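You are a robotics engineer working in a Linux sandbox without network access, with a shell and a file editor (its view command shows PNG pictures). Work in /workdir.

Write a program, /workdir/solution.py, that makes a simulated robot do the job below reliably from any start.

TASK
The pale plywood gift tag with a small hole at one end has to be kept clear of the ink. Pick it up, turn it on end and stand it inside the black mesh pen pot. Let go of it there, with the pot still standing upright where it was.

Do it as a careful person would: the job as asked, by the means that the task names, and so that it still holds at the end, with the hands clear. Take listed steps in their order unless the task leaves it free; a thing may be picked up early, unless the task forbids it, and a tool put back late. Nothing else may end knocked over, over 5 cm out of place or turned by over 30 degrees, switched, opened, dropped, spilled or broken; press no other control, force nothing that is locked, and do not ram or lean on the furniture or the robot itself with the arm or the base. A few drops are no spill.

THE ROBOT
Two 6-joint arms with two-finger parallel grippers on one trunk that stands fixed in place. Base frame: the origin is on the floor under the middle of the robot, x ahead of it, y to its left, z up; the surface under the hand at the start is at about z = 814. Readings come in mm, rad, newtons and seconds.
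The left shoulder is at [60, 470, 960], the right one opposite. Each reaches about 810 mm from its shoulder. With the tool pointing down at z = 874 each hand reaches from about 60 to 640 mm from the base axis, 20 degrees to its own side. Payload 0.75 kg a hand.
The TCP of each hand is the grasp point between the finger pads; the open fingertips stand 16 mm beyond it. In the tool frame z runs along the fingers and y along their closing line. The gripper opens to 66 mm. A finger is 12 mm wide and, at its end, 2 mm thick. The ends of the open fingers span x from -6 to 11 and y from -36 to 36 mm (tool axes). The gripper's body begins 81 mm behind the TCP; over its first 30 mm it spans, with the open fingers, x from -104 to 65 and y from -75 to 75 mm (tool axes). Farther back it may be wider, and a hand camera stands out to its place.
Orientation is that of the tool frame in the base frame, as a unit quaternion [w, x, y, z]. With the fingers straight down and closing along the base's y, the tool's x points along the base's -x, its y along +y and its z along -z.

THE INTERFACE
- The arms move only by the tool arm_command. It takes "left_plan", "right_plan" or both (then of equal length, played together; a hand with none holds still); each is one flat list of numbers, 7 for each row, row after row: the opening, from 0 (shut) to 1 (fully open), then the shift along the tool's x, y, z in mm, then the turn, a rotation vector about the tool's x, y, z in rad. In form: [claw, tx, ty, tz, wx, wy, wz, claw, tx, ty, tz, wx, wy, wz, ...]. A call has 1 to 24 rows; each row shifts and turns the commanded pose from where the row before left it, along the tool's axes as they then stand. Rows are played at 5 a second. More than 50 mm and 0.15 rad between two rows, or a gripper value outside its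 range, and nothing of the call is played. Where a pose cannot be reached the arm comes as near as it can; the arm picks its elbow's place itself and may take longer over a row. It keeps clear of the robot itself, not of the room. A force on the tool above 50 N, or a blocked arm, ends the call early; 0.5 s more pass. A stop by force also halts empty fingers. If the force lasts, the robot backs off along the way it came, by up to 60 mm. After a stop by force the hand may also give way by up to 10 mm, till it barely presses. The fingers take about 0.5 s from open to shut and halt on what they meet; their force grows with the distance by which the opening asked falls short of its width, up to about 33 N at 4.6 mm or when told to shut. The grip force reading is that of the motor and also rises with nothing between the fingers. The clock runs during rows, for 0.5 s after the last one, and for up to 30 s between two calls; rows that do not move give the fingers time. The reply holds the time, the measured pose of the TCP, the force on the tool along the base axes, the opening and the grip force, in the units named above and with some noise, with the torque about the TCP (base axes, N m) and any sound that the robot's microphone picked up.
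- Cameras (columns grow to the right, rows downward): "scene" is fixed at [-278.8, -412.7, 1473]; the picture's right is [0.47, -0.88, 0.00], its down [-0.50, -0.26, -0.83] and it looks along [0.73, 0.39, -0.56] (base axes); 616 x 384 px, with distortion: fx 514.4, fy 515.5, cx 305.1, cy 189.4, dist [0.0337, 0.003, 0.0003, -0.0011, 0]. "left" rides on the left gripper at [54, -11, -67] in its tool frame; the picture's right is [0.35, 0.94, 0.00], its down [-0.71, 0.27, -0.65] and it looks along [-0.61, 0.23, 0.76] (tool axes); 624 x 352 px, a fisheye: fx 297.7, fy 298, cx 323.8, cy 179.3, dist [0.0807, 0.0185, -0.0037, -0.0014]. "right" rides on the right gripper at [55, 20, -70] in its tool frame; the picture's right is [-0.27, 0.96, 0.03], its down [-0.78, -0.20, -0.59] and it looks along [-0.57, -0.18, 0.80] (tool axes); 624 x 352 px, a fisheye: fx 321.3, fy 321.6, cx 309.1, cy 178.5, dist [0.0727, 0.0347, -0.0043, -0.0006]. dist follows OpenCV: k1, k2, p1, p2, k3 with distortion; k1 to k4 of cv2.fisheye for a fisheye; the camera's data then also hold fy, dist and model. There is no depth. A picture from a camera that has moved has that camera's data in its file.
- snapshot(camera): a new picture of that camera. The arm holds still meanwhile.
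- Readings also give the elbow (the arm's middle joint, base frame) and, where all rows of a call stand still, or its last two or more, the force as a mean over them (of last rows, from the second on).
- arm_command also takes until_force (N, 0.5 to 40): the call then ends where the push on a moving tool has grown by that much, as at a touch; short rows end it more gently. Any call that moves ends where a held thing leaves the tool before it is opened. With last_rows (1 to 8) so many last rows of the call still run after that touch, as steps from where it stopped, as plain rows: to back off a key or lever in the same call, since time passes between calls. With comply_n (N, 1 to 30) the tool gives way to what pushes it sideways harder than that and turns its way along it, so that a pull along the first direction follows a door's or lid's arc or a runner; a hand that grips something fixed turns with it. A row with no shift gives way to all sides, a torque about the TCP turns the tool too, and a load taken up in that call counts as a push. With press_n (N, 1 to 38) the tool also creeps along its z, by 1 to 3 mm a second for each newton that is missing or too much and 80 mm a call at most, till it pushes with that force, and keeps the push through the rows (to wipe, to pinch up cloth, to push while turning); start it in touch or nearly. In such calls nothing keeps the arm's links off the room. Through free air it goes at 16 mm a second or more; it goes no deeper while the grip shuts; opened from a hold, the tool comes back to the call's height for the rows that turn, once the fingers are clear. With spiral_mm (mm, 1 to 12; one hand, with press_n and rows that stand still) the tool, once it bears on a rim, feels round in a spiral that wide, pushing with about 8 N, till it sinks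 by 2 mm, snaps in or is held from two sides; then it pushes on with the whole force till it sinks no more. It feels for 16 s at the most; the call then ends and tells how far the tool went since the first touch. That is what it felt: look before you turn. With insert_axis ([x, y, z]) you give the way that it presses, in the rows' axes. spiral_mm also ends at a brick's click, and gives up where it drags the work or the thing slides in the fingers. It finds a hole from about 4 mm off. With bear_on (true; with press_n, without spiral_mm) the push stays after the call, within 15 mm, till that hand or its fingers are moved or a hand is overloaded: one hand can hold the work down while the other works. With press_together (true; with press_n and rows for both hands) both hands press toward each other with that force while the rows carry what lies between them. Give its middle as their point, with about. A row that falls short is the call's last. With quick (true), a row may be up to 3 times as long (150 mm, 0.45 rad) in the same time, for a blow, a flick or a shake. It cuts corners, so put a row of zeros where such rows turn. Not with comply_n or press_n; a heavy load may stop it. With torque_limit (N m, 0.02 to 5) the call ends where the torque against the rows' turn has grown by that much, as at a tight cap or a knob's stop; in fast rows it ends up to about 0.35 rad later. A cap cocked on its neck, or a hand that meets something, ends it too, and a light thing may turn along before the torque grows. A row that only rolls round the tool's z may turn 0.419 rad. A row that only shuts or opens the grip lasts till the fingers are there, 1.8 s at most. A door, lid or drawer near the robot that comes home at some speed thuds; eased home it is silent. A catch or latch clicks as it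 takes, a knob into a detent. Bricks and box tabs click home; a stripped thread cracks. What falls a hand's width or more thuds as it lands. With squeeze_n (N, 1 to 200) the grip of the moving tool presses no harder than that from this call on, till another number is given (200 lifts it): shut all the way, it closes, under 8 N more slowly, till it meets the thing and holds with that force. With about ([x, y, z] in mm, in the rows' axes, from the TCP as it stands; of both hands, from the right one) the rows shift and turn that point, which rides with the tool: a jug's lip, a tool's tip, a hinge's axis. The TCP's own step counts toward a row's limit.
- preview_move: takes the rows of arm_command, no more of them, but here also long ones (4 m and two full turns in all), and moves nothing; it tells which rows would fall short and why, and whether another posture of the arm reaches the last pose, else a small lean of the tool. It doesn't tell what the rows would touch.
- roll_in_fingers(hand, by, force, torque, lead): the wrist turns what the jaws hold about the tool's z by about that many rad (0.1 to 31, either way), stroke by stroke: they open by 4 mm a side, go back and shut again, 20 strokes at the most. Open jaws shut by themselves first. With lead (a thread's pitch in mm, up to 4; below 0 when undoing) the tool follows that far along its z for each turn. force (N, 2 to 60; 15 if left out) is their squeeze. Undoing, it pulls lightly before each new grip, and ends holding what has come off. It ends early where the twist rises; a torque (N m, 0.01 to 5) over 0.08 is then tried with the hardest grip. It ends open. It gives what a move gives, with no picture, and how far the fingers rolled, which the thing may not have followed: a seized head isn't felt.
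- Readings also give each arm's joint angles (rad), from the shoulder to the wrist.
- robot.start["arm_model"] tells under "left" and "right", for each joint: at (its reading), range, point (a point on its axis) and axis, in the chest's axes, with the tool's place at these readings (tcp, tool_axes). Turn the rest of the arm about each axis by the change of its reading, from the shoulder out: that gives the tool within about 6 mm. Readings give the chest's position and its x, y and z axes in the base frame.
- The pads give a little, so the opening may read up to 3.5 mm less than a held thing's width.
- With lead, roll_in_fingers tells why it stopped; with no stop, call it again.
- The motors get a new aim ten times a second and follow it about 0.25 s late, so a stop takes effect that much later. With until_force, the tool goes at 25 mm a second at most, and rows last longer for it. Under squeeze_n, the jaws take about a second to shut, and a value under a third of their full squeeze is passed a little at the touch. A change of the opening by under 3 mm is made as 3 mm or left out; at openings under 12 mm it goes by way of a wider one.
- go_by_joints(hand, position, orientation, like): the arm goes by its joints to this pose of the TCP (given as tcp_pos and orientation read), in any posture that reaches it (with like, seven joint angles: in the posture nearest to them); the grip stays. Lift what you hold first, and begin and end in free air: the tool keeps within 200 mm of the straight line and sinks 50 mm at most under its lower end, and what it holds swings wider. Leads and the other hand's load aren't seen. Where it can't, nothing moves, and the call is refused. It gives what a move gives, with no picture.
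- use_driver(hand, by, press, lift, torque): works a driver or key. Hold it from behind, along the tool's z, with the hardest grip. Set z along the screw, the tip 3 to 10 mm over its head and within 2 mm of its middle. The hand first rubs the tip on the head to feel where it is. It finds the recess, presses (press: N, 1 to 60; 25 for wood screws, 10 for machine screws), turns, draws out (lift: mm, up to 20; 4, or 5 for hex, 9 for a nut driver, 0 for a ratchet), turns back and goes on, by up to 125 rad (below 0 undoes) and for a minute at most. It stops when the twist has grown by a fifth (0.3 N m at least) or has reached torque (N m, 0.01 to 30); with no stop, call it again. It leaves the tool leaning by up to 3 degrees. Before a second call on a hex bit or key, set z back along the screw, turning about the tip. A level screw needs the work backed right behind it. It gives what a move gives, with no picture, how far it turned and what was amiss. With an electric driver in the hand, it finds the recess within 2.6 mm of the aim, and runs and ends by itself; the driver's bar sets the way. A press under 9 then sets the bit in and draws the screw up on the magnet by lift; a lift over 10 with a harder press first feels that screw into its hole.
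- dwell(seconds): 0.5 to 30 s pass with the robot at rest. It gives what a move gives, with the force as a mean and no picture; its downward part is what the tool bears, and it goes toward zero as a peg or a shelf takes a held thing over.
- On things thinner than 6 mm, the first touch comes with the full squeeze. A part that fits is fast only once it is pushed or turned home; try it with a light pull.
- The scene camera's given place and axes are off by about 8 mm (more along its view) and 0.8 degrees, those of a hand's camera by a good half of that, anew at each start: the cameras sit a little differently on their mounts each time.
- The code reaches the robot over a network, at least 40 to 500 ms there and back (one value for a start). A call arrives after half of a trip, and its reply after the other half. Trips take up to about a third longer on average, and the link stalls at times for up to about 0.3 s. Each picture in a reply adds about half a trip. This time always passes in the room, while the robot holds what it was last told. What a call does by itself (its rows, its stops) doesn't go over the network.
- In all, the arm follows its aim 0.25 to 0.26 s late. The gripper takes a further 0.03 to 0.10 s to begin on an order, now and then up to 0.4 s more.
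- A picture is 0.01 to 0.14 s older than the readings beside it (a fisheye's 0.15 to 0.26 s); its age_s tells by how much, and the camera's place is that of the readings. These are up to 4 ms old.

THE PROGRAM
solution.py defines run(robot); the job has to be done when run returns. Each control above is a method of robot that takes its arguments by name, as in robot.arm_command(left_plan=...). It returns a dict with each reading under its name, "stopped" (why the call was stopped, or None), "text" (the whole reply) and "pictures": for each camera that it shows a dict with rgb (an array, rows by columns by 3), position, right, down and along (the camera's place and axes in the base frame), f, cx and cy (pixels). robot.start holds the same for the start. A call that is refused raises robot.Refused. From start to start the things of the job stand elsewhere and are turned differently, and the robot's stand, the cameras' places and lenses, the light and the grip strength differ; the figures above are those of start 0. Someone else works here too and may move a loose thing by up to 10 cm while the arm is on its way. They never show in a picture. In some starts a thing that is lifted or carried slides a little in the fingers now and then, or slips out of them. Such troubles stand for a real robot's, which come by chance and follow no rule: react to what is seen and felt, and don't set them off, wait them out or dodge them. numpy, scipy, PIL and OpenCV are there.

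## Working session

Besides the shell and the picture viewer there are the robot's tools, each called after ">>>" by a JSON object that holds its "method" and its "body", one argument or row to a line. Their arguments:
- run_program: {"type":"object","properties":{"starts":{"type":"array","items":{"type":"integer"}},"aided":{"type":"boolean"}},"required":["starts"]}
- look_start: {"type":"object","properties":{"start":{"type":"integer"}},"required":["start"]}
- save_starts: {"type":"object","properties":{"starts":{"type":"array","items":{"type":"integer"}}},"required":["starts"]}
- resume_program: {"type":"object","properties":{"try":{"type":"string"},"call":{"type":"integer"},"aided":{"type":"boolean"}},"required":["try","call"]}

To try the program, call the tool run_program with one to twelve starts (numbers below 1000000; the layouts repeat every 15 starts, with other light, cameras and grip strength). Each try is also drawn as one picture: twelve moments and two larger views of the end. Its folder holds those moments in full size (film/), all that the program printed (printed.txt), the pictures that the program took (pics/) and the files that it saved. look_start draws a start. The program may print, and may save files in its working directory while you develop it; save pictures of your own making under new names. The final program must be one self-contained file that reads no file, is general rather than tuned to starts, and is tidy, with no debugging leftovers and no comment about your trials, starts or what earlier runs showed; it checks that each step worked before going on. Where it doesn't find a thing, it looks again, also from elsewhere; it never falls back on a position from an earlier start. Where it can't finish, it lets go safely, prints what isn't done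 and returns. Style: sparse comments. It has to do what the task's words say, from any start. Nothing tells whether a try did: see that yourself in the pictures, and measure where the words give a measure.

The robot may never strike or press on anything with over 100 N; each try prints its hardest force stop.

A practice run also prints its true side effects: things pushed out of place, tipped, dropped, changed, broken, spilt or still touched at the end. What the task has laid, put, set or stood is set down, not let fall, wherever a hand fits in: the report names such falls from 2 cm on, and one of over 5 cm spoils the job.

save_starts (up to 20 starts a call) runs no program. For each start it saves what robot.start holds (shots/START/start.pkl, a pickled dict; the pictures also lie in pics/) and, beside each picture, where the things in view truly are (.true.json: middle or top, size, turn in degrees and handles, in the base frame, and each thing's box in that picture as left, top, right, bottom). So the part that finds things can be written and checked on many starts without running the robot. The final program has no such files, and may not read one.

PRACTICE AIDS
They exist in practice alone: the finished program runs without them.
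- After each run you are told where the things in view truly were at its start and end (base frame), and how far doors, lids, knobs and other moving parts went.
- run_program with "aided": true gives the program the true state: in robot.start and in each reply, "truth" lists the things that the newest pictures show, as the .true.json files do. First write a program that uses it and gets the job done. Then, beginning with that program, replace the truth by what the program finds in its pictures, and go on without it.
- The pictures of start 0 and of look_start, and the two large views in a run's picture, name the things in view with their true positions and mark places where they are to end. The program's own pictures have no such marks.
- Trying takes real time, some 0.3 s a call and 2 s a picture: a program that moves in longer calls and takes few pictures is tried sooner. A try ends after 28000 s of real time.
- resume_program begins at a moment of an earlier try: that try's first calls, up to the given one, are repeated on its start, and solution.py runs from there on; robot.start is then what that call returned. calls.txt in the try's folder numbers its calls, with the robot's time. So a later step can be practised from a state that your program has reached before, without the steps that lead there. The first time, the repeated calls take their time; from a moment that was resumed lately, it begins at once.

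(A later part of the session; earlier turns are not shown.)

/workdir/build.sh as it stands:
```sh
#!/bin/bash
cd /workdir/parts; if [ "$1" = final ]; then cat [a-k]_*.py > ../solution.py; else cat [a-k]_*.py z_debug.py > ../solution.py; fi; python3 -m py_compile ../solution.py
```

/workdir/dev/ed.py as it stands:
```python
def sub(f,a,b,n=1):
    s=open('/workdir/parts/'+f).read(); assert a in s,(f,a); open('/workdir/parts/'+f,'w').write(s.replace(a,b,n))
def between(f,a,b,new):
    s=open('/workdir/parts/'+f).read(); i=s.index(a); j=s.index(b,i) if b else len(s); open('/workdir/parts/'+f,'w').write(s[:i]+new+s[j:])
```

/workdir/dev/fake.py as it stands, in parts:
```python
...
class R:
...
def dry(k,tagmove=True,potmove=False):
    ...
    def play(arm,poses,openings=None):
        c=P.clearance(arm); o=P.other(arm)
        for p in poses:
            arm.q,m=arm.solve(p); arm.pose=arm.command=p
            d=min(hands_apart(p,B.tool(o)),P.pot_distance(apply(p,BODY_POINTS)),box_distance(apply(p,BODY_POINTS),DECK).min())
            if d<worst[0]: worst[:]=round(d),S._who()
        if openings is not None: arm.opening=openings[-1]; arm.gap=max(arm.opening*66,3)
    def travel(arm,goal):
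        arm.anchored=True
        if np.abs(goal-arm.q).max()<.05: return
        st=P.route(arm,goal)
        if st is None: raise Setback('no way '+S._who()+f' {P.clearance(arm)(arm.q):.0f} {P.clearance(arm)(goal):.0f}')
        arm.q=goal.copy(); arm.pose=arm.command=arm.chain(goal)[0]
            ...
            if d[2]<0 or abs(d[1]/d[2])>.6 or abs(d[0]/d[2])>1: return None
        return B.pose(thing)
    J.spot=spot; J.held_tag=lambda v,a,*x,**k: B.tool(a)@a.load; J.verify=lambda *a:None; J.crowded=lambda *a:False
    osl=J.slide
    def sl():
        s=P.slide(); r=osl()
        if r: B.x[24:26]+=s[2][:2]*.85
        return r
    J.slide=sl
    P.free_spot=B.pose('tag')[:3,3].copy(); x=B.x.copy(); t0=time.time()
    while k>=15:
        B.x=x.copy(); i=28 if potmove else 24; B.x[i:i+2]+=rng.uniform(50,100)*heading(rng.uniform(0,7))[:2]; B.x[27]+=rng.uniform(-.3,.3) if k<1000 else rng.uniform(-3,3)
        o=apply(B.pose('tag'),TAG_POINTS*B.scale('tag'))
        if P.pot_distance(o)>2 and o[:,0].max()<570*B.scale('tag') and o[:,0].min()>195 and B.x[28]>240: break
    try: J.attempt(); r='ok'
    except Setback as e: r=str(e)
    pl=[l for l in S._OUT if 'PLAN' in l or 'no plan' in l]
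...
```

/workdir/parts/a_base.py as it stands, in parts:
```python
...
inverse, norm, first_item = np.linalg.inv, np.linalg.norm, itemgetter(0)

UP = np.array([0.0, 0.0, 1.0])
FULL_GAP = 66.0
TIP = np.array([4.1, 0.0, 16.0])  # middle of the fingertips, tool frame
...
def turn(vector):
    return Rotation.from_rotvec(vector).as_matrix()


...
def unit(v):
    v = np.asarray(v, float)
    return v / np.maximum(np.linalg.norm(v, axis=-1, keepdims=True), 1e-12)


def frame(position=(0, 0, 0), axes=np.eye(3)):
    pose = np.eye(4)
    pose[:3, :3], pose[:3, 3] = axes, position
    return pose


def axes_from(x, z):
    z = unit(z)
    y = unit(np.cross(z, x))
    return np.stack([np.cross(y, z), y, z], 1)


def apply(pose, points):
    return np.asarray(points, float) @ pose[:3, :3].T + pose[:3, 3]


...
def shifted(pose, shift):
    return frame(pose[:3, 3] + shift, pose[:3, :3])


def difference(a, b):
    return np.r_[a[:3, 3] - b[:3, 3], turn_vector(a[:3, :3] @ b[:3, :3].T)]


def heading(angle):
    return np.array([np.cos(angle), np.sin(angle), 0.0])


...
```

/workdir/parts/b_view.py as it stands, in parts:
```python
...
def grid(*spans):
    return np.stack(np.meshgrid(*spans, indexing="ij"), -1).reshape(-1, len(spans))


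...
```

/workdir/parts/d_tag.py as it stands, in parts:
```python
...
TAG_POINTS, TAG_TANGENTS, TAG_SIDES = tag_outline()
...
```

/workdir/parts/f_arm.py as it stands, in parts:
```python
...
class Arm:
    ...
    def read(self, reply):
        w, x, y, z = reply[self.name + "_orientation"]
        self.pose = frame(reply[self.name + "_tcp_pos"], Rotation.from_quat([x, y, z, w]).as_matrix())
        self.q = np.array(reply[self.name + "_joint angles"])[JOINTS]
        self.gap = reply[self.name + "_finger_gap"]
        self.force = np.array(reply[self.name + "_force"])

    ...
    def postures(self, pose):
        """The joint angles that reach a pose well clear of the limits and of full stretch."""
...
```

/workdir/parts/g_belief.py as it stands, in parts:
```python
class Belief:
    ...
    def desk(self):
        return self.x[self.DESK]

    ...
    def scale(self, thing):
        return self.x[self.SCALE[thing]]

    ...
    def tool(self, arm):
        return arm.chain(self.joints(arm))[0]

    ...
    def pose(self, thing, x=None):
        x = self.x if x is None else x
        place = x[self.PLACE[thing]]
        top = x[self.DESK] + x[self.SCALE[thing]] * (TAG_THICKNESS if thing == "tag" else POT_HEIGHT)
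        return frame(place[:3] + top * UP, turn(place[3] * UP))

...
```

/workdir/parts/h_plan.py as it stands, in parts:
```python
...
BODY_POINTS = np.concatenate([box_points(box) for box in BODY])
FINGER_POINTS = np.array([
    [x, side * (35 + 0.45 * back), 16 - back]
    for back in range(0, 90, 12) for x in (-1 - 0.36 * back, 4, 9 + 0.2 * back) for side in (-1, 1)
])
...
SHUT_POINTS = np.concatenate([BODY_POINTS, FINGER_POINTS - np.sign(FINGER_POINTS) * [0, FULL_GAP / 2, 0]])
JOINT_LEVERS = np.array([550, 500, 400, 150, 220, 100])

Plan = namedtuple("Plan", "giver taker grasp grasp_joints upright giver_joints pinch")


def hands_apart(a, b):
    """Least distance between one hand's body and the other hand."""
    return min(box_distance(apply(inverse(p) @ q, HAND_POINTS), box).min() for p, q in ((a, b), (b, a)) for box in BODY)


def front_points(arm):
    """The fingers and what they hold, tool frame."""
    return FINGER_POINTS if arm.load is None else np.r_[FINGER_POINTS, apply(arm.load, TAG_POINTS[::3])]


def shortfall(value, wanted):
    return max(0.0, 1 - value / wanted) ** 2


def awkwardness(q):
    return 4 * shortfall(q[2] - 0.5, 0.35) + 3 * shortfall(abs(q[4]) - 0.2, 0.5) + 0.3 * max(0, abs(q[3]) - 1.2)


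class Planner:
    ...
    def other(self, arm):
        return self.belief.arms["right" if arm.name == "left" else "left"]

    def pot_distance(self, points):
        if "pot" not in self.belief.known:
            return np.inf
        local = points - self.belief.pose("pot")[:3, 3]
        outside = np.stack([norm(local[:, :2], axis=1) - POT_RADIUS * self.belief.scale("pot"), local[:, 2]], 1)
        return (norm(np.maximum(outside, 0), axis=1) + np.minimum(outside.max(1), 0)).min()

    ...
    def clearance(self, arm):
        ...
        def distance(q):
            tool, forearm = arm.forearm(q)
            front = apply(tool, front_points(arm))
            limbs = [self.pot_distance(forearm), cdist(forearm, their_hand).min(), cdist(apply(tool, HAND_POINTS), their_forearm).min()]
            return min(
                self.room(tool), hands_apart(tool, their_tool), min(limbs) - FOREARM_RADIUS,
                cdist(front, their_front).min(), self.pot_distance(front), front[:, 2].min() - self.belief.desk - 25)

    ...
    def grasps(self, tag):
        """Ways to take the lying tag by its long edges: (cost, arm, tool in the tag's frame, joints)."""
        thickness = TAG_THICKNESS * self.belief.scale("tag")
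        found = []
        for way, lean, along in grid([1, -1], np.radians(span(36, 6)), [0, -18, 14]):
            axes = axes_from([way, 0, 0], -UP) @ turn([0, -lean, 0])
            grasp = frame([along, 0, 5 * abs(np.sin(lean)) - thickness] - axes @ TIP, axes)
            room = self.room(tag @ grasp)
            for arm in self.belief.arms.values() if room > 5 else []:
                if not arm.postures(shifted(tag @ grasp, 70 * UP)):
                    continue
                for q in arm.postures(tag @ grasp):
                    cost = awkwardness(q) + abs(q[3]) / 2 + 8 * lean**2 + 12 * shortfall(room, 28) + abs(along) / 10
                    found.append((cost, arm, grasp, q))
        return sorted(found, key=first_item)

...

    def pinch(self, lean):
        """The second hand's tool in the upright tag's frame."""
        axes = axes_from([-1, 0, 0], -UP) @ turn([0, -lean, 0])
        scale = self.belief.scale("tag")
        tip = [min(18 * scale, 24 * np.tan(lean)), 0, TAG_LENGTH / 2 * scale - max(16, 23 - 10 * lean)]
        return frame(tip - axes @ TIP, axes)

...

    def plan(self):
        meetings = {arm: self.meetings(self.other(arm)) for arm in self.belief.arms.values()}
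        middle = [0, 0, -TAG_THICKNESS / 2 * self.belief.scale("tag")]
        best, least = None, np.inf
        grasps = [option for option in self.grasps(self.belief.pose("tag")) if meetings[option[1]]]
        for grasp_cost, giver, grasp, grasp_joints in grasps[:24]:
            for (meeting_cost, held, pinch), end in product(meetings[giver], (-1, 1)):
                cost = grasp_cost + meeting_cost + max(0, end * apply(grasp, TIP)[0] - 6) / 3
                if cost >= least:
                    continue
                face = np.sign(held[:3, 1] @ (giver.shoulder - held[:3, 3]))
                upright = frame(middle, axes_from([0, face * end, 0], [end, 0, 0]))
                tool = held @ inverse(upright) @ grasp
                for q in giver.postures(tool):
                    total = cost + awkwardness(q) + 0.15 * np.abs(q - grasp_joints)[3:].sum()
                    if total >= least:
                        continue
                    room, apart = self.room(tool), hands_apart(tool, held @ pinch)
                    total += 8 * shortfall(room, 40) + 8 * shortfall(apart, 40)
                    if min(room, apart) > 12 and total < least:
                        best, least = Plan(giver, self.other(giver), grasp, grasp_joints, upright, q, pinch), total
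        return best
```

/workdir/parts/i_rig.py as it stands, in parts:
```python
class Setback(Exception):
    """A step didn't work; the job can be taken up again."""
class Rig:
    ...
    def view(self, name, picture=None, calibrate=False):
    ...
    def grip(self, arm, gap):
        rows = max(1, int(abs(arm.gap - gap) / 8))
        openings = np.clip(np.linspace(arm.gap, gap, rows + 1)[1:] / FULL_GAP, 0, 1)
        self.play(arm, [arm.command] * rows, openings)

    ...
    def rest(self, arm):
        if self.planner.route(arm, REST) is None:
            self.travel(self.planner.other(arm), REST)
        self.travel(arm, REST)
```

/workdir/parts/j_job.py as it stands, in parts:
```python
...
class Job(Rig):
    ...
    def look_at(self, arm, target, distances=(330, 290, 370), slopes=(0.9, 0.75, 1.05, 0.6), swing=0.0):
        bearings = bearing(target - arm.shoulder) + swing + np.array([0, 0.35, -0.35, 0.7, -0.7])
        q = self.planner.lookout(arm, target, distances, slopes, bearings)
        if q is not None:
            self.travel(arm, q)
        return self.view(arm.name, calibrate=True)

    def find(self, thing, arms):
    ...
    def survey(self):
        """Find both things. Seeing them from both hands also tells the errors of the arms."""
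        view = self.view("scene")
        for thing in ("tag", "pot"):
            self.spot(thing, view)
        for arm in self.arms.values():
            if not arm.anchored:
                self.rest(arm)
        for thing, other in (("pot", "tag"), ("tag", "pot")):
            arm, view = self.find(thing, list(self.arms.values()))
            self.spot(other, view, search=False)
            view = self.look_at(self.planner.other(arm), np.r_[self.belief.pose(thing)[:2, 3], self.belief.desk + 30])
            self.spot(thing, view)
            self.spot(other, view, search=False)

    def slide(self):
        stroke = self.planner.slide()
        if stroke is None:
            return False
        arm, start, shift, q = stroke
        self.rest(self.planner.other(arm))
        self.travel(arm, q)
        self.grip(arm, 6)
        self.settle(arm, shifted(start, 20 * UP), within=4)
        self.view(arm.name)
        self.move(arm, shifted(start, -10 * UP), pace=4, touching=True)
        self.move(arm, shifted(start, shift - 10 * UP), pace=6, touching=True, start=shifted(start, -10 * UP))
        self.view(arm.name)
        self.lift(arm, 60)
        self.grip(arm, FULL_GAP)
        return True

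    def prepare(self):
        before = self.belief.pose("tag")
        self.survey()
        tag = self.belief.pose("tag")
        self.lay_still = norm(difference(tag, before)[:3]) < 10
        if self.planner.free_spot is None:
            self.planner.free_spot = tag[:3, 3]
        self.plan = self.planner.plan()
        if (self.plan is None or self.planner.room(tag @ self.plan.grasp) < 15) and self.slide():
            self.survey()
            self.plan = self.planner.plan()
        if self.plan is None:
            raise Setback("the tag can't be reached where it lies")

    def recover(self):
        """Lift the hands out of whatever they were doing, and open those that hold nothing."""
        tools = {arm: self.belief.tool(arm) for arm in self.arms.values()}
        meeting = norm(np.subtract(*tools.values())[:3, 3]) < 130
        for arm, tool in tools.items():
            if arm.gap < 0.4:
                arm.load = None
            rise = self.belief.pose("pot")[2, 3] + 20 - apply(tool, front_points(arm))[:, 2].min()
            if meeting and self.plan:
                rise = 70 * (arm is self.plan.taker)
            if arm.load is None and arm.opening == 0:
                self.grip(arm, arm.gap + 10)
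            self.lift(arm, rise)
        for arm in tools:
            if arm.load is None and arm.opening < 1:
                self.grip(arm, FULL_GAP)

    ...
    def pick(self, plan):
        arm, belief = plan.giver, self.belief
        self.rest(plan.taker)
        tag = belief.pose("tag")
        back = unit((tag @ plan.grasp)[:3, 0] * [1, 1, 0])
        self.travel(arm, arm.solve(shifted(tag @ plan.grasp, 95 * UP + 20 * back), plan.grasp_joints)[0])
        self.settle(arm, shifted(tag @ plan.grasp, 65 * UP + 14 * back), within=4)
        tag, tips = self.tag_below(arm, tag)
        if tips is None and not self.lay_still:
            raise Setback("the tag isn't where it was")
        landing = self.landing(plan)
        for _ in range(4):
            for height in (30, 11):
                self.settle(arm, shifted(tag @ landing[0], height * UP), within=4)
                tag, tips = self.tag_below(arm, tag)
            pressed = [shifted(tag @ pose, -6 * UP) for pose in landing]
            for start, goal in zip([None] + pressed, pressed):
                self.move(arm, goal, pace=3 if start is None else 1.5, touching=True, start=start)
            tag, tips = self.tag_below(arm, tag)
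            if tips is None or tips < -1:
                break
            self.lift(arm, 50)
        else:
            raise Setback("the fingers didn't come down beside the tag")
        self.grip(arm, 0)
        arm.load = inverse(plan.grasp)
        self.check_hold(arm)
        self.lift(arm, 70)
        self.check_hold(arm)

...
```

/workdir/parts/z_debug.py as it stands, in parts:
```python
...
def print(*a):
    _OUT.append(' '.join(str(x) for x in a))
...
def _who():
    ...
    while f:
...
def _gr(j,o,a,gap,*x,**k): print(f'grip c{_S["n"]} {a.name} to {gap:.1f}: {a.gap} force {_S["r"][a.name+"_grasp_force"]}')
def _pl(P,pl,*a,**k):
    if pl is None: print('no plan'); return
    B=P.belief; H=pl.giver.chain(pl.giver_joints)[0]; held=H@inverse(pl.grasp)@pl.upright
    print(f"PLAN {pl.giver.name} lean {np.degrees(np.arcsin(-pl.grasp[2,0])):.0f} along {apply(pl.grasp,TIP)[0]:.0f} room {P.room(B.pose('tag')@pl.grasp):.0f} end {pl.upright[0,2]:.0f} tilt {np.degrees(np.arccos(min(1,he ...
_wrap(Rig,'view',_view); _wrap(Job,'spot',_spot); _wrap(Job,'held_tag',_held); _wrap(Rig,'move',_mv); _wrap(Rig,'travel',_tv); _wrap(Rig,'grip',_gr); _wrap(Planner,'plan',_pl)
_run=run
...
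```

```bash
cd /workdir/dev; export OMP_NUM_THREADS=1; python3 - <<'E'
from ed import *
sub('h_plan.py','"giver taker grasp grasp_joints upright giver_joints pinch")','"cost giver taker grasp grasp_joints upright giver_joints pinch")')
sub('h_plan.py','''                if not arm.postures(shifted(tag @ grasp, 70 * UP)):''','''                if not arm.postures(hovering(tag @ grasp, 70)):''')
sub('h_plan.py','''def shortfall(''','''def hovering(tool, height):
    """Over a grasp, and a little toward the camera's side so that the tag stays in view."""
    return shifted(tool, height * (UP + 0.2 * unit(tool[:3, 0] * LEVEL)))


def shortfall(''')
sub('a_base.py','UP = np.array([0.0, 0.0, 1.0])','UP, LEVEL = np.array([0.0, 0.0, 1.0]), np.array([1.0, 1.0, 0.0])')
between('h_plan.py','    def slide(self):','    def pinch(self','')
between('h_plan.py','    def plan(self):','        middle = [0, 0','''    def plan(self, tag, meetings):
''')
sub('h_plan.py','self.grasps(self.belief.pose("tag"))','self.grasps(tag)')
sub('h_plan.py','Plan(giver, self','Plan(total, giver, self')
s=open('/workdir/parts/h_plan.py').read().rstrip('\n')+'''

    def stroke(self, tag, shift):
        """How shut fingertips can draw the tag along the desk."""
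        away = unit((tag - self.belief.pose("pot"))[:3, 3] * LEVEL)
        best, least = None, np.inf
        for lean, toward, roll, off in grid(np.radians([12, 24, 34]), *[np.radians(range(0, 360, 30))] * 2, [0, 1]):
            axes = turn(lean * np.cross(UP, heading(toward))) @ axes_from(heading(roll), -UP)
            start = frame(tag[:3, 3] + (19 * away if off else 12 * unit(shift)) - axes @ TIP, axes)
            for arm in self.belief.arms.values() if 4 * lean**2 + off < least else []:
                stops = [arm.postures(shifted(start, move))[:1] for move in (70 * UP, 0, shift, shift + 40 * UP)]
                if all(stops) and np.ptp(stops, axis=0).max() < 1.2:
                    room = min(self.room(shifted(start, k * shift), SHUT_POINTS) for k in (0, 0.5, 1))
                    cost = 4 * lean**2 + off + 16 * shortfall(room, 35) + max(awkwardness(q) for q, in stops)
                    if room > 8 and cost < least:
                        best, least = Stroke(arm, start, shift, stops[0][0]), cost
        return best

    def choose(self, crowded):
        """A plan for the tag as it lies, and a stroke if it had better be drawn elsewhere first."""
        tag = self.belief.pose("tag")
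        meetings = {arm: self.meetings(self.other(arm)) for arm in self.belief.arms.values()}
        plan, back = self.plan(tag, meetings), (self.free_spot - tag[:3, 3]) * LEVEL
        cost = plan.cost + 20 * (crowded and norm(back) > 40) if plan else np.inf
        if cost < STROKE_COST + 3:
            return plan, None
        outline = apply(tag, TAG_POINTS * self.belief.scale("tag"))
        away = unit((tag - self.belief.pose("pot"))[:3, 3] * LEVEL)
        options = []
        for shift in (back, back + [0, 35, 0], back - [0, 35, 0], back + 25 * away, back / 2 + 35 * away, back / 4 + 55 * away):
            shift = shift * min(1, 120 / max(norm(shift), 1))
            passing = min(self.pot_distance(outline + k * shift) for k in np.linspace(0.1, 1, 8))
            if norm(shift) > 20 and passing > min(self.pot_distance(outline) - 1, 10):
                later = self.plan(shifted(tag, shift), meetings)
                options.append((STROKE_COST + (later.cost if later else 100) + norm(shift - back) / 40, shift))
        strokes = (self.stroke(tag, shift) for total, shift in sorted(options, key=first_item) if total < cost)
        return plan, next(filter(None, strokes), None)


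'''
open('/workdir/parts/h_plan.py','w').write(s)
sub('h_plan.py','''giver_joints pinch")
''','''giver_joints pinch")
Stroke = namedtuple("Stroke", "arm start shift joints")
''')
sub('h_plan.py','220, 100])\n','220, 100])\nSTROKE_COST = 6.0\n')
sub('h_plan.py','12 * shortfall(room, 28)','24 * shortfall(room, 28)')
between('j_job.py','    def slide(self):','        self.rest(','''    def slide(self, arm, start, shift, q):
''')
sub('j_job.py','''        self.travel(arm, q)
        self.grip(arm, 6)
''','''        self.grip(arm, 6)
        self.travel(arm, q)
''')
sub('j_job.py','''        self.grip(arm, FULL_GAP)
        return True
''','''        self.grip(arm, FULL_GAP)
''')
between('j_job.py','    def prepare(self):','    def recover(','''    def prepare(self):
        for strokes_left in (2, 1, 0):
            before = self.belief.pose("tag")
            crowded = self.survey()
            tag = self.belief.pose("tag")
            self.lay_still = norm(difference(tag, before)[:3]) < 10
            if self.planner.free_spot is None:
                self.planner.free_spot = tag[:3, 3]
            self.plan, stroke = self.planner.choose(bool(crowded))
            if not (stroke and strokes_left):
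                break
            self.slide(*stroke)
        if self.plan is None:
            raise Setback("the tag can't be reached where it lies")

''')
sub('j_job.py','''        back = unit((tag @ plan.grasp)[:3, 0] * [1, 1, 0])
''','')
sub('j_job.py','shifted(tag @ plan.grasp, 95 * UP + 20 * back)','hovering(tag @ plan.grasp, 90)')
sub('j_job.py','shifted(tag @ plan.grasp, 65 * UP + 14 * back)','hovering(tag @ plan.grasp, 65)')
sub('h_plan.py','''    return FINGER_POINTS if arm.load is None else np.r_[FINGER_POINTS, apply(arm.load, TAG_POINTS[::3])]''','''    fingers = FINGER_POINTS - np.sign(FINGER_POINTS) * [0, (FULL_GAP - arm.gap) / 2, 0]
    return fingers if arm.load is None else np.r_[fingers, apply(arm.load, TAG_POINTS[::3])]''')
sub('h_plan.py','self.room(tool), hands_apart(tool, their_tool), min','self.room(tool, np.r_[BODY_POINTS, front]), hands_apart(tool, their_tool), min')
sub('h_plan.py',' self.pot_distance(front), front[',' front[')
sub('z_debug.py',"def _pl(P,pl,*a,**k):\n","def _pl(P,pl,*a,**k):\n    pl,st=pl\n    if st: print('STROKE',st.arm.name,st.shift,round(P.room(st.start,SHUT_POINTS)),a)\n")
sub('z_debug.py',"'plan',_pl","'choose',_pl")
sub('z_debug.py',"PLAN {pl","PLAN {pl.cost:.0f} {pl")
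between('../dev/fake.py','    def sl():','    J.slide=sl','''    def sl(*s):
        osl(*s); B.x[24:26]+=s[2][:2]*.9
''')
sub('../dev/fake.py',"'no way '+S._who()","'no way '+arm.name+S._who()")
sub('../dev/fake.py',"            if d<worst","            d+=10*('slide' in S._who())+6*('pick' in S._who())\n            if d<worst")
E
../build.sh; python3 fake.py 0 15 | cut -c1-150;  python3 fake.py 15 315 2>&1 | tail -30 | cut -c1-170
```

```text
0 0 no way rightsurvey/look_at 51 108 [99, ''] 1 [395. -38.]  
1 1 no way leftattempt/hand_over 39 -70 [23, 'attempt/pick'] 1 [400.  29.]  PLAN 3 left lean 6 along 0 room 27 end 1 tilt 24 at [ 35.  -0. 155.] pinch
2 2 no way rightattempt/hand_over 70 -240 [37, 'attempt/pick'] 1 [434.  93.]  PLAN 6 left lean 6 along 0 room 39 end -1 tilt 24 at [ 35.   0. 155.] pi
3 3 no way leftattempt/hand_over 39 -146 [32, 'attempt/pick'] 1 [330. 117.]  PLAN 4 left lean 12 along 0 room 26 end -1 tilt 36 at [ 37.  -1. 155.] pi
4 4 no way leftfind/look_at 43 42 [99, ''] 1 [323.  75.]  
5 5 no way rightsurvey/look_at 70 28 [99, ''] 1 [428.  41.]  
6 6 no way rightsurvey/look_at 48 74 [99, ''] 1 [433. -16.]  
7 7 no way leftfind/look_at 47 61 [99, ''] 1 [382. 143.]  
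8 8 no way leftattempt/pick 78 -29 [99, ''] 1 [456. 142.]  PLAN 5 left lean 6 along 0 room 31 end 1 tilt 36 at [ 36. -60. 155.] pinch 10 
9 9 no way leftattempt/hand_over 9 -144 [46, 'attempt/pick'] 1 [503.  22.]  PLAN 6 left lean 18 along 0 room 27 end 1 tilt 48 at [ 35.   0. 190.] pinc
10 10 no way rightattempt/pick 68 69 [99, ''] 3 [350. -20.]  PLAN 2 left lean 12 along 0 room 29 end 1 tilt 12 at [ 36.  -1. 155.] pinch 0 
11 11 no way rightattempt/hand_over 70 -200 [23, 'attempt/pick'] 1 [351. 117.]  PLAN 5 left lean 12 along 0 room 24 end 1 tilt 36 at [ 35.  -0. 156.] 
12 12 no way rightsurvey/look_at 70 52 [99, ''] 1 [331. 185.]  
13 13 no way rightsurvey/look_at 70 33 [99, ''] 1 [437.  23.]  
14 14 no way rightsurvey/look_at 70 54 [99, ''] 1 [285.  94.]  
0 of 15 slid 0 time 3
286 1 no way leftattempt/hand_over 39 -116 [29, 'attempt/pick'] 1 [382. -33.]  PLAN 4 left lean 18 along 0 room 27 end 1 tilt 24 at [ 53.  62. 190.] pinch 10 
287 2 no way leftattempt/hand_over 39 -91 [27, 'attempt/pick'] 1 [406.  28.]  PLAN 8 left lean 18 along 0 room 23 end 1 tilt 36 at [ 64.  65. 190.] pinch 25 
288 3 no way leftattempt/hand_over 38 38 [37, 'attempt/pick'] 2 [258. 165.]  PLAN 6 left lean -18 along 0 room 31 end 1 tilt 36 at [108. -49. 235.] pinch 5 
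289 4 no way leftfind/look_at 43 64 [99, ''] 1 [395. 132.]  
290 5 no way rightsurvey/look_at 70 28 [99, ''] 1 [440. 110.]  
291 6 no way rightattempt/pick 75 70 [99, ''] 3 [375. -30.]  PLAN 2 left lean 12 along 0 room 25 end -1 tilt 24 at [ 94.  13. 154.] pinch 0 
292 7 no way leftfind/look_at 47 74 [49, 'prepare/slide'] 4 [384. 135.] slid PLAN 13 left lean 6 along 0 room 10 end -1 tilt 36 at [ 14.  23. 155.] pinch 0 
293 8 no way leftattempt/pick 47 5 [99, ''] 1 [402. 163.]  PLAN 5 left lean 6 along 0 room 42 end 1 tilt 36 at [ 90. -81. 155.] pinch 10 
294 9 no way leftattempt/pick 118 -107 [99, ''] 1 [455.  67.]  PLAN 3 left lean 6 along 0 room 33 end 1 tilt 36 at [  83. -105.  154.] pinch 0 
295 10 no way rightattempt/pick 78 69 [99, ''] 3 [401.   5.]  PLAN 2 left lean 6 along 0 room 35 end 1 tilt 12 at [-16. -26. 155.] pinch 0 
296 11 no way leftattempt/hand_over 38 49 [27, 'attempt/pick'] 1 [272.  89.]  PLAN 5 left lean -12 along 0 room 27 end 1 tilt 48 at [113.  28. 191.] pinch 5 
297 12 no way rightsurvey/look_at 70 52 [99, ''] 1 [312. 235.]  
298 13 no way rightsurvey/look_at 70 33 [99, ''] 1 [411. -48.]  
299 14 no way rightsurvey/look_at 70 54 [99, ''] 1 [262.  11.]  
300 0 no way rightsurvey/look_at 51 59 [99, ''] 1 [336. -97.]  
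301 1 no way leftattempt/hand_over 39 -70 [83, 'attempt/pick'] 1 [412.  98.]  PLAN 2 left lean 6 along 0 room 42 end 1 tilt 24 at [ 23. -69. 155.] pinch 10 
302 2 no way rightattempt/hand_over 70 -240 [99, ''] 2 [452. 169.]  PLAN 6 left lean 6 along 0 room 42 end -1 tilt 24 at [ 17. -76. 155.] pinch 25 
303 3 no way leftattempt/hand_over 39 38 [40, 'attempt/pick'] 2 [271. 130.]  PLAN 6 left lean -12 along 0 room 37 end 1 tilt 36 at [ 95. -14. 236.] pinch 5 
304 4 no way leftfind/look_at 43 81 [99, ''] 1 [401.  76.]  
305 5 no way rightsurvey/look_at 70 28 [99, ''] 1 [439. -44.]  
306 6 no way leftattempt/pick 118 -13 [99, ''] 2 [406.  30.]  PLAN 2 left lean 6 along 0 room 32 end -1 tilt 24 at [ 62. -46. 155.] pinch 0 
307 7 no way leftfind/look_at 47 74 [47, 'prepare/slide'] 4 [382. 135.] slid PLAN 24 left lean 24 along 14 room 5 end -1 tilt 36 at [ 36.  21. 190.] pinch 0 
308 8 no way leftattempt/hand_over 39 -47 [30, 'attempt/pick'] 1 [391.  88.]  PLAN 7 left lean 18 along 0 room 24 end 1 tilt 36 at [100.  -6. 190.] pinch 10 
309 9 no way leftattempt/pick 92 69 [99, ''] 3 [559.  48.]  PLAN 8 left lean 18 along -18 room 27 end 1 tilt 48 at [-21. -26. 190.] pinch 0 
310 10 no way rightattempt/pick 79 23 [99, ''] 3 [419.  11.]  PLAN 7 right lean 12 along 0 room 35 end -1 tilt 0 at [ 16.  30. 154.] pinch 30 
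311 11 no way rightattempt/hand_over 70 -200 [27, 'attempt/pick'] 1 [311.  76.]  PLAN 5 left lean 18 along 0 room 26 end 1 tilt 36 at [ 75.  41. 156.] pinch 5 
312 12 no way rightsurvey/look_at 70 52 [99, ''] 1 [267. 229.]  
313 13 no way rightsurvey/look_at 70 33 [99, ''] 1 [356.  14.]  
314 14 no way rightsurvey/look_at 70 54 [99, ''] 1 [311.   2.]  
0 of 300 slid 26 time 8
```

```bash
cd /workdir; cat build.sh; wc -l parts/*; cat parts/h_plan.py
```

```text
#!/bin/bash
cd /workdir/parts; if [ "$1" = final ]; then cat [a-k]_*.py > ../solution.py; else cat [a-k]_*.py z_debug.py > ../solution.py; fi; python3 -m py_compile ../solution.py
   74 parts/a_base.py
  125 parts/b_view.py
   40 parts/c_fingers.py
  130 parts/d_tag.py
   59 parts/e_pot.py
  109 parts/f_arm.py
   83 parts/g_belief.py
  259 parts/h_plan.py
  138 parts/i_rig.py
  255 parts/j_job.py
   46 parts/x_exp2.py
   81 parts/z_debug.py
 1399 total
def box_points(box):
    return grid(*(np.linspace(low, high, max(2, int((high - low) / 25) + 2)) for low, high in np.transpose(box)))


def box_distance(points, box):
    outside = np.maximum(box[0] - points, points - box[1])
    return norm(np.maximum(outside, 0), axis=-1) + np.minimum(outside.max(-1), 0)


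# Rail, camera, bracket and wrist of a hand, tool frame; the robot's own deck, base frame.
BODY = np.array([
    [[-35, -77, -108], [45, 77, -66]],
    [[30, -35, -100], [68, 35, -55]],
    [[-112, -32, -145], [-30, 32, -86]],
    [[-36, -36, -235], [36, 36, -108]],
], float)
DECK = np.array([[-200, -610, 785], [174, 610, 838]], float)
BODY_POINTS = np.concatenate([box_points(box) for box in BODY])
FINGER_POINTS = np.array([
    [x, side * (35 + 0.45 * back), 16 - back]
    for back in range(0, 90, 12) for x in (-1 - 0.36 * back, 4, 9 + 0.2 * back) for side in (-1, 1)
])
HAND_POINTS = np.concatenate([BODY_POINTS, FINGER_POINTS])
SHUT_POINTS = np.concatenate([BODY_POINTS, FINGER_POINTS - np.sign(FINGER_POINTS) * [0, FULL_GAP / 2, 0]])
JOINT_LEVERS = np.array([550, 500, 400, 150, 220, 100])
STROKE_COST = 6.0

Plan = namedtuple("Plan", "cost giver taker grasp grasp_joints upright giver_joints pinch")
Stroke = namedtuple("Stroke", "arm start shift joints")


def hands_apart(a, b):
    """Least distance between one hand's body and the other hand."""
    return min(box_distance(apply(inverse(p) @ q, HAND_POINTS), box).min() for p, q in ((a, b), (b, a)) for box in BODY)


def front_points(arm):
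    """The fingers and what they hold, tool frame."""
    fingers = FINGER_POINTS - np.sign(FINGER_POINTS) * [0, (FULL_GAP - arm.gap) / 2, 0]
    return fingers if arm.load is None else np.r_[fingers, apply(arm.load, TAG_POINTS[::3])]


def hovering(tool, height):
    """Over a grasp, and a little toward the camera's side so that the tag stays in view."""
    return shifted(tool, height * (UP + 0.2 * unit(tool[:3, 0] * LEVEL)))


def shortfall(value, wanted):
    return max(0.0, 1 - value / wanted) ** 2


def awkwardness(q):
    return 4 * shortfall(q[2] - 0.5, 0.35) + 3 * shortfall(abs(q[4]) - 0.2, 0.5) + 0.3 * max(0, abs(q[3]) - 1.2)


class Planner:
    """Chooses hands and postures. The upright tag's frame sits in its middle, with z up and y across its faces."""

    def __init__(self, belief):
        self.belief = belief
        self.free_spot = None  # where the tag was first seen: clear desk

    def other(self, arm):
        return self.belief.arms["right" if arm.name == "left" else "left"]

    def pot_distance(self, points):
        if "pot" not in self.belief.known:
            return np.inf
        local = points - self.belief.pose("pot")[:3, 3]
        outside = np.stack([norm(local[:, :2], axis=1) - POT_RADIUS * self.belief.scale("pot"), local[:, 2]], 1)
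        return (norm(np.maximum(outside, 0), axis=1) + np.minimum(outside.max(1), 0)).min()

    def fence_distance(self, points):
        """Beside the working area tall things may stand, so the hands keep high there."""
        outside = np.stack([330 - points[:, 0], 400 - np.abs(points[:, 1]), points[:, 2] - self.belief.desk - 210])
        return outside.max(0).min()

    def room(self, tool, hand=HAND_POINTS):
        """Least distance of a hand from the pot, the deck and the low things on the desk."""
        points = apply(tool, hand)
        over_desk = points[:len(BODY_POINTS), 2].min() - self.belief.desk - 22
        return min(over_desk, self.pot_distance(points), box_distance(points, DECK).min() - 5, self.fence_distance(points))

    def clearance(self, arm):
        """A function that gives a posture's least distance from everything, the other arm included."""
        other = self.other(arm)
        their_tool, their_forearm = other.forearm(self.belief.joints(other))
        their_front, their_hand = apply(their_tool, front_points(other)), apply(their_tool, HAND_POINTS)

        def distance(q):
            tool, forearm = arm.forearm(q)
            front = apply(tool, front_points(arm))
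            limbs = [self.pot_distance(forearm), cdist(forearm, their_hand).min(), cdist(apply(tool, HAND_POINTS), their_forearm).min()]
            return min(
                self.room(tool, np.r_[BODY_POINTS, front]), hands_apart(tool, their_tool), min(limbs) - FOREARM_RADIUS,
                cdist(front, their_front).min(), front[:, 2].min() - self.belief.desk - 25)

        return distance

    def route(self, arm, goal):
        """Joint waypoints to a posture, the shortest that pass everything; None if there are none."""
        start, clearance = self.belief.joints(arm), self.clearance(arm)
        first, last = clearance(start), clearance(goal)
        rise, swing = -np.eye(6)[[1, 0]]
        routes = [[goal]] + [[start + k * rise, goal + k * rise, goal] for k in (0.12, 0.25, 0.4)]
        for waist, elbow, wrist, up, out in grid(*[[0, 0.5, 1]] * 3, [0, 0.15, 0.3], [0, 0.4]):
            routes.append([start + (goal - start) * [waist, elbow, elbow, wrist, wrist, wrist] + up * rise + out * swing, goal])
        for out, up in grid([0, 0.35, 0.7], [0, 0.25]):
            routes.append([start + out * swing, np.r_[REST[:3], (start + goal)[3:] / 2], goal + up * rise, goal])
        routes.sort(key=lambda stops: norm(np.diff([start] + stops, axis=0) * JOINT_LEVERS, axis=1).sum())

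        def passes(q, margin):
            near = [room - 3 + norm((q - end) * JOINT_LEVERS) / 8 for room, end in ((first, start), (last, goal))]
            return clearance(q) >= min(margin, *near)

        for margin, stops in product((35, 15) if last > 5 else (), routes):
            legs = [np.linspace(a, b, int(norm((b - a) * JOINT_LEVERS) / 25) + 2) for a, b in zip([start] + stops, stops)]
            if all(passes(q, margin) for k in (2, 0, 1, 3) for q in np.concatenate(legs)[k::4]):
                return stops
        return None

    def lookout(self, arm, target, distances, slopes, bearings):
        """A posture whose camera sees the target between the fingertips; earlier choices are preferred."""
        eye, clearance = arm.mount[:3, 3], self.clearance(arm)
        sight = axes_from([1, 0, 0], TIP + [14, 0, 0] - eye)
        best, least = None, np.inf
        for i, j, k in np.ndindex(len(distances), len(slopes), len(bearings)):
            along = np.cos(slopes[j]) * heading(bearings[k]) - np.sin(slopes[j]) * UP
            axes = axes_from(-UP, along) @ sight.T
            tool = frame(target - distances[i] * along - axes @ eye, axes)
            for q in arm.postures(tool) if i + j + k < least else []:
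                room = clearance(q)
                cost = i + j + k + awkwardness(q) + abs(q[3]) + 8 * shortfall(room, 60)
                if room > 25 and cost < least:
                    best, least = arm.solve(tool, q)[0], cost
        return best

    def grasps(self, tag):
        """Ways to take the lying tag by its long edges: (cost, arm, tool in the tag's frame, joints)."""
        thickness = TAG_THICKNESS * self.belief.scale("tag")
        found = []
        for way, lean, along in grid([1, -1], np.radians(span(36, 6)), [0, -18, 14]):
            axes = axes_from([way, 0, 0], -UP) @ turn([0, -lean, 0])
            grasp = frame([along, 0, 5 * abs(np.sin(lean)) - thickness] - axes @ TIP, axes)
            room = self.room(tag @ grasp)
            for arm in self.belief.arms.values() if room > 5 else []:
                if not arm.postures(hovering(tag @ grasp, 70)):
                    continue
                for q in arm.postures(tag @ grasp):
                    cost = awkwardness(q) + abs(q[3]) / 2 + 8 * lean**2 + 24 * shortfall(room, 28) + abs(along) / 10
                    found.append((cost, arm, grasp, q))
        return sorted(found, key=first_item)

    def pinch(self, lean):
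        """The second hand's tool in the upright tag's frame."""
        axes = axes_from([-1, 0, 0], -UP) @ turn([0, -lean, 0])
        scale = self.belief.scale("tag")
        tip = [min(18 * scale, 24 * np.tan(lean)), 0, TAG_LENGTH / 2 * scale - max(16, 23 - 10 * lean)]
        return frame(tip - axes @ TIP, axes)

    def over_pot(self, arm, pinch):
        """The best heading for lowering the tag into the pot: (cost, its pose over the rim, joints)."""
        rim, half = self.belief.pose("pot")[:3, 3], TAG_LENGTH / 2 * self.belief.scale("tag")
        best = (np.inf, None, None)
        for twist in span(0.75, 0.25):
            above = frame(rim + (half + 30) * UP, turn((bearing(rim - arm.shoulder) + twist) * UP))
            inside = shifted(above, -(POT_HEIGHT * self.belief.scale("pot") + 30) * UP) @ pinch
            room = box_distance(apply(inside, BODY_POINTS), DECK).min()
            for high, low in zip(arm.postures(above @ pinch)[:1], arm.postures(inside)[:1]):
                cost = max(awkwardness(high), awkwardness(low)) + twist**2 + 8 * shortfall(room, 35)
                if room > 8 and cost < best[0]:
                    best = (cost, above, high)
        return best

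    def meetings(self, taker):
        """Places where the second hand could take the upright tag: (cost, the tag's pose, pinch)."""
        side = np.sign(taker.shoulder[1])
        pinches = [(lean, self.pinch(lean)) for lean in np.radians(range(0, 51, 5))]
        pinch_cost, pinch = min(((self.over_pot(taker, pinch)[0] + 14 * lean**2, pinch) for lean, pinch in pinches), key=first_item)
        found = []
        for height, ahead, aside, twist in grid([120, 150, 185, 230], [35, -15, 85, -70], [0, -60, 60, 130], [0, 0.3, 0.6, 0.9]):
            place = self.free_spot + [ahead, aside * side, height]
            facing = turn((bearing(place - taker.shoulder) + side * twist) * UP)
            from_pot = norm((place - self.belief.pose("pot")[:3, 3])[:2])
            base = pinch_cost + (height - 120) / 50 + max(35 - ahead, (ahead - 35) / 3) / 40 + abs(aside) / 120 + twist**2
            base += 6 * shortfall(from_pot, 160)
            best, least = None, np.inf
            for tilt in np.radians([0, 12, -12, 24, -24, 36, 48]) if self.pot_distance(place[None] - 45 * UP) > 45 else []:
                held, cost = frame(place, facing @ turn([0, -tilt, 0])), base + 3 * tilt**2
                if cost >= least:
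                    break
                for high, low in zip(taker.postures(shifted(held @ pinch, 80 * UP))[:1], taker.postures(held @ pinch)):
                    room = self.room(held @ pinch)
                    cost += max(awkwardness(high), awkwardness(low)) + 8 * shortfall(room, 40)
                    if room > 15 and cost < least:
                        best, least = held, cost
            if best is not None:
                found.append((least, best, pinch))
        return sorted(found, key=first_item)

    def plan(self, tag, meetings):
        middle = [0, 0, -TAG_THICKNESS / 2 * self.belief.scale("tag")]
        best, least = None, np.inf
        grasps = [option for option in self.grasps(tag) if meetings[option[1]]]
        for grasp_cost, giver, grasp, grasp_joints in grasps[:24]:
            for (meeting_cost, held, pinch), end in product(meetings[giver], (-1, 1)):
                cost = grasp_cost + meeting_cost + max(0, end * apply(grasp, TIP)[0] - 6) / 3
                if cost >= least:
                    continue
                face = np.sign(held[:3, 1] @ (giver.shoulder - held[:3, 3]))
                upright = frame(middle, axes_from([0, face * end, 0], [end, 0, 0]))
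                tool = held @ inverse(upright) @ grasp
                for q in giver.postures(tool):
                    total = cost + awkwardness(q) + 0.15 * np.abs(q - grasp_joints)[3:].sum()
                    if total >= least:
                        continue
                    room, apart = self.room(tool), hands_apart(tool, held @ pinch)
                    total += 8 * shortfall(room, 40) + 8 * shortfall(apart, 40)
                    if min(room, apart) > 12 and total < least:
                        best, least = Plan(total, giver, self.other(giver), grasp, grasp_joints, upright, q, pinch), total
        return best

    def stroke(self, tag, shift):
        """How shut fingertips can draw the tag along the desk."""
        away = unit((tag - self.belief.pose("pot"))[:3, 3] * LEVEL)
        best, least = None, np.inf
        for lean, toward, roll, off in grid(np.radians([12, 24, 34]), *[np.radians(range(0, 360, 30))] * 2, [0, 1]):
            axes = turn(lean * np.cross(UP, heading(toward))) @ axes_from(heading(roll), -UP)
            start = frame(tag[:3, 3] + (19 * away if off else 12 * unit(shift)) - axes @ TIP, axes)
            for arm in self.belief.arms.values() if 4 * lean**2 + off < least else []:
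                stops = [arm.postures(shifted(start, move))[:1] for move in (70 * UP, 0, shift, shift + 40 * UP)]
                if all(stops) and np.ptp(stops, axis=0).max() < 1.2:
                    room = min(self.room(shifted(start, k * shift), SHUT_POINTS) for k in (0, 0.5, 1))
                    cost = 4 * lean**2 + off + 16 * shortfall(room, 35) + max(awkwardness(q) for q, in stops)
                    if room > 8 and cost < least:
                        best, least = Stroke(arm, start, shift, stops[0][0]), cost
        return best

    def choose(self, crowded):
        """A plan for the tag as it lies, and a stroke if it had better be drawn elsewhere first."""
        tag = self.belief.pose("tag")
        meetings = {arm: self.meetings(self.other(arm)) for arm in self.belief.arms.values()}
        plan, back = self.plan(tag, meetings), (self.free_spot - tag[:3, 3]) * LEVEL
        cost = plan.cost + 20 * (crowded and norm(back) > 40) if plan else np.inf
        if cost < STROKE_COST + 3:
            return plan, None
        outline = apply(tag, TAG_POINTS * self.belief.scale("tag"))
        away = unit((tag - self.belief.pose("pot"))[:3, 3] * LEVEL)
        options = []
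        for shift in (back, back + [0, 35, 0], back - [0, 35, 0], back + 25 * away, back / 2 + 35 * away, back / 4 + 55 * away):
            shift = shift * min(1, 120 / max(norm(shift), 1))
            passing = min(self.pot_distance(outline + k * shift) for k in np.linspace(0.1, 1, 8))
            if norm(shift) > 20 and passing > min(self.pot_distance(outline) - 1, 10):
                later = self.plan(shifted(tag, shift), meetings)
                options.append((STROKE_COST + (later.cost if later else 100) + norm(shift - back) / 40, shift))
        strokes = (self.stroke(tag, shift) for total, shift in sorted(options, key=first_item) if total < cost)
        return plan, next(filter(None, strokes), None)
```

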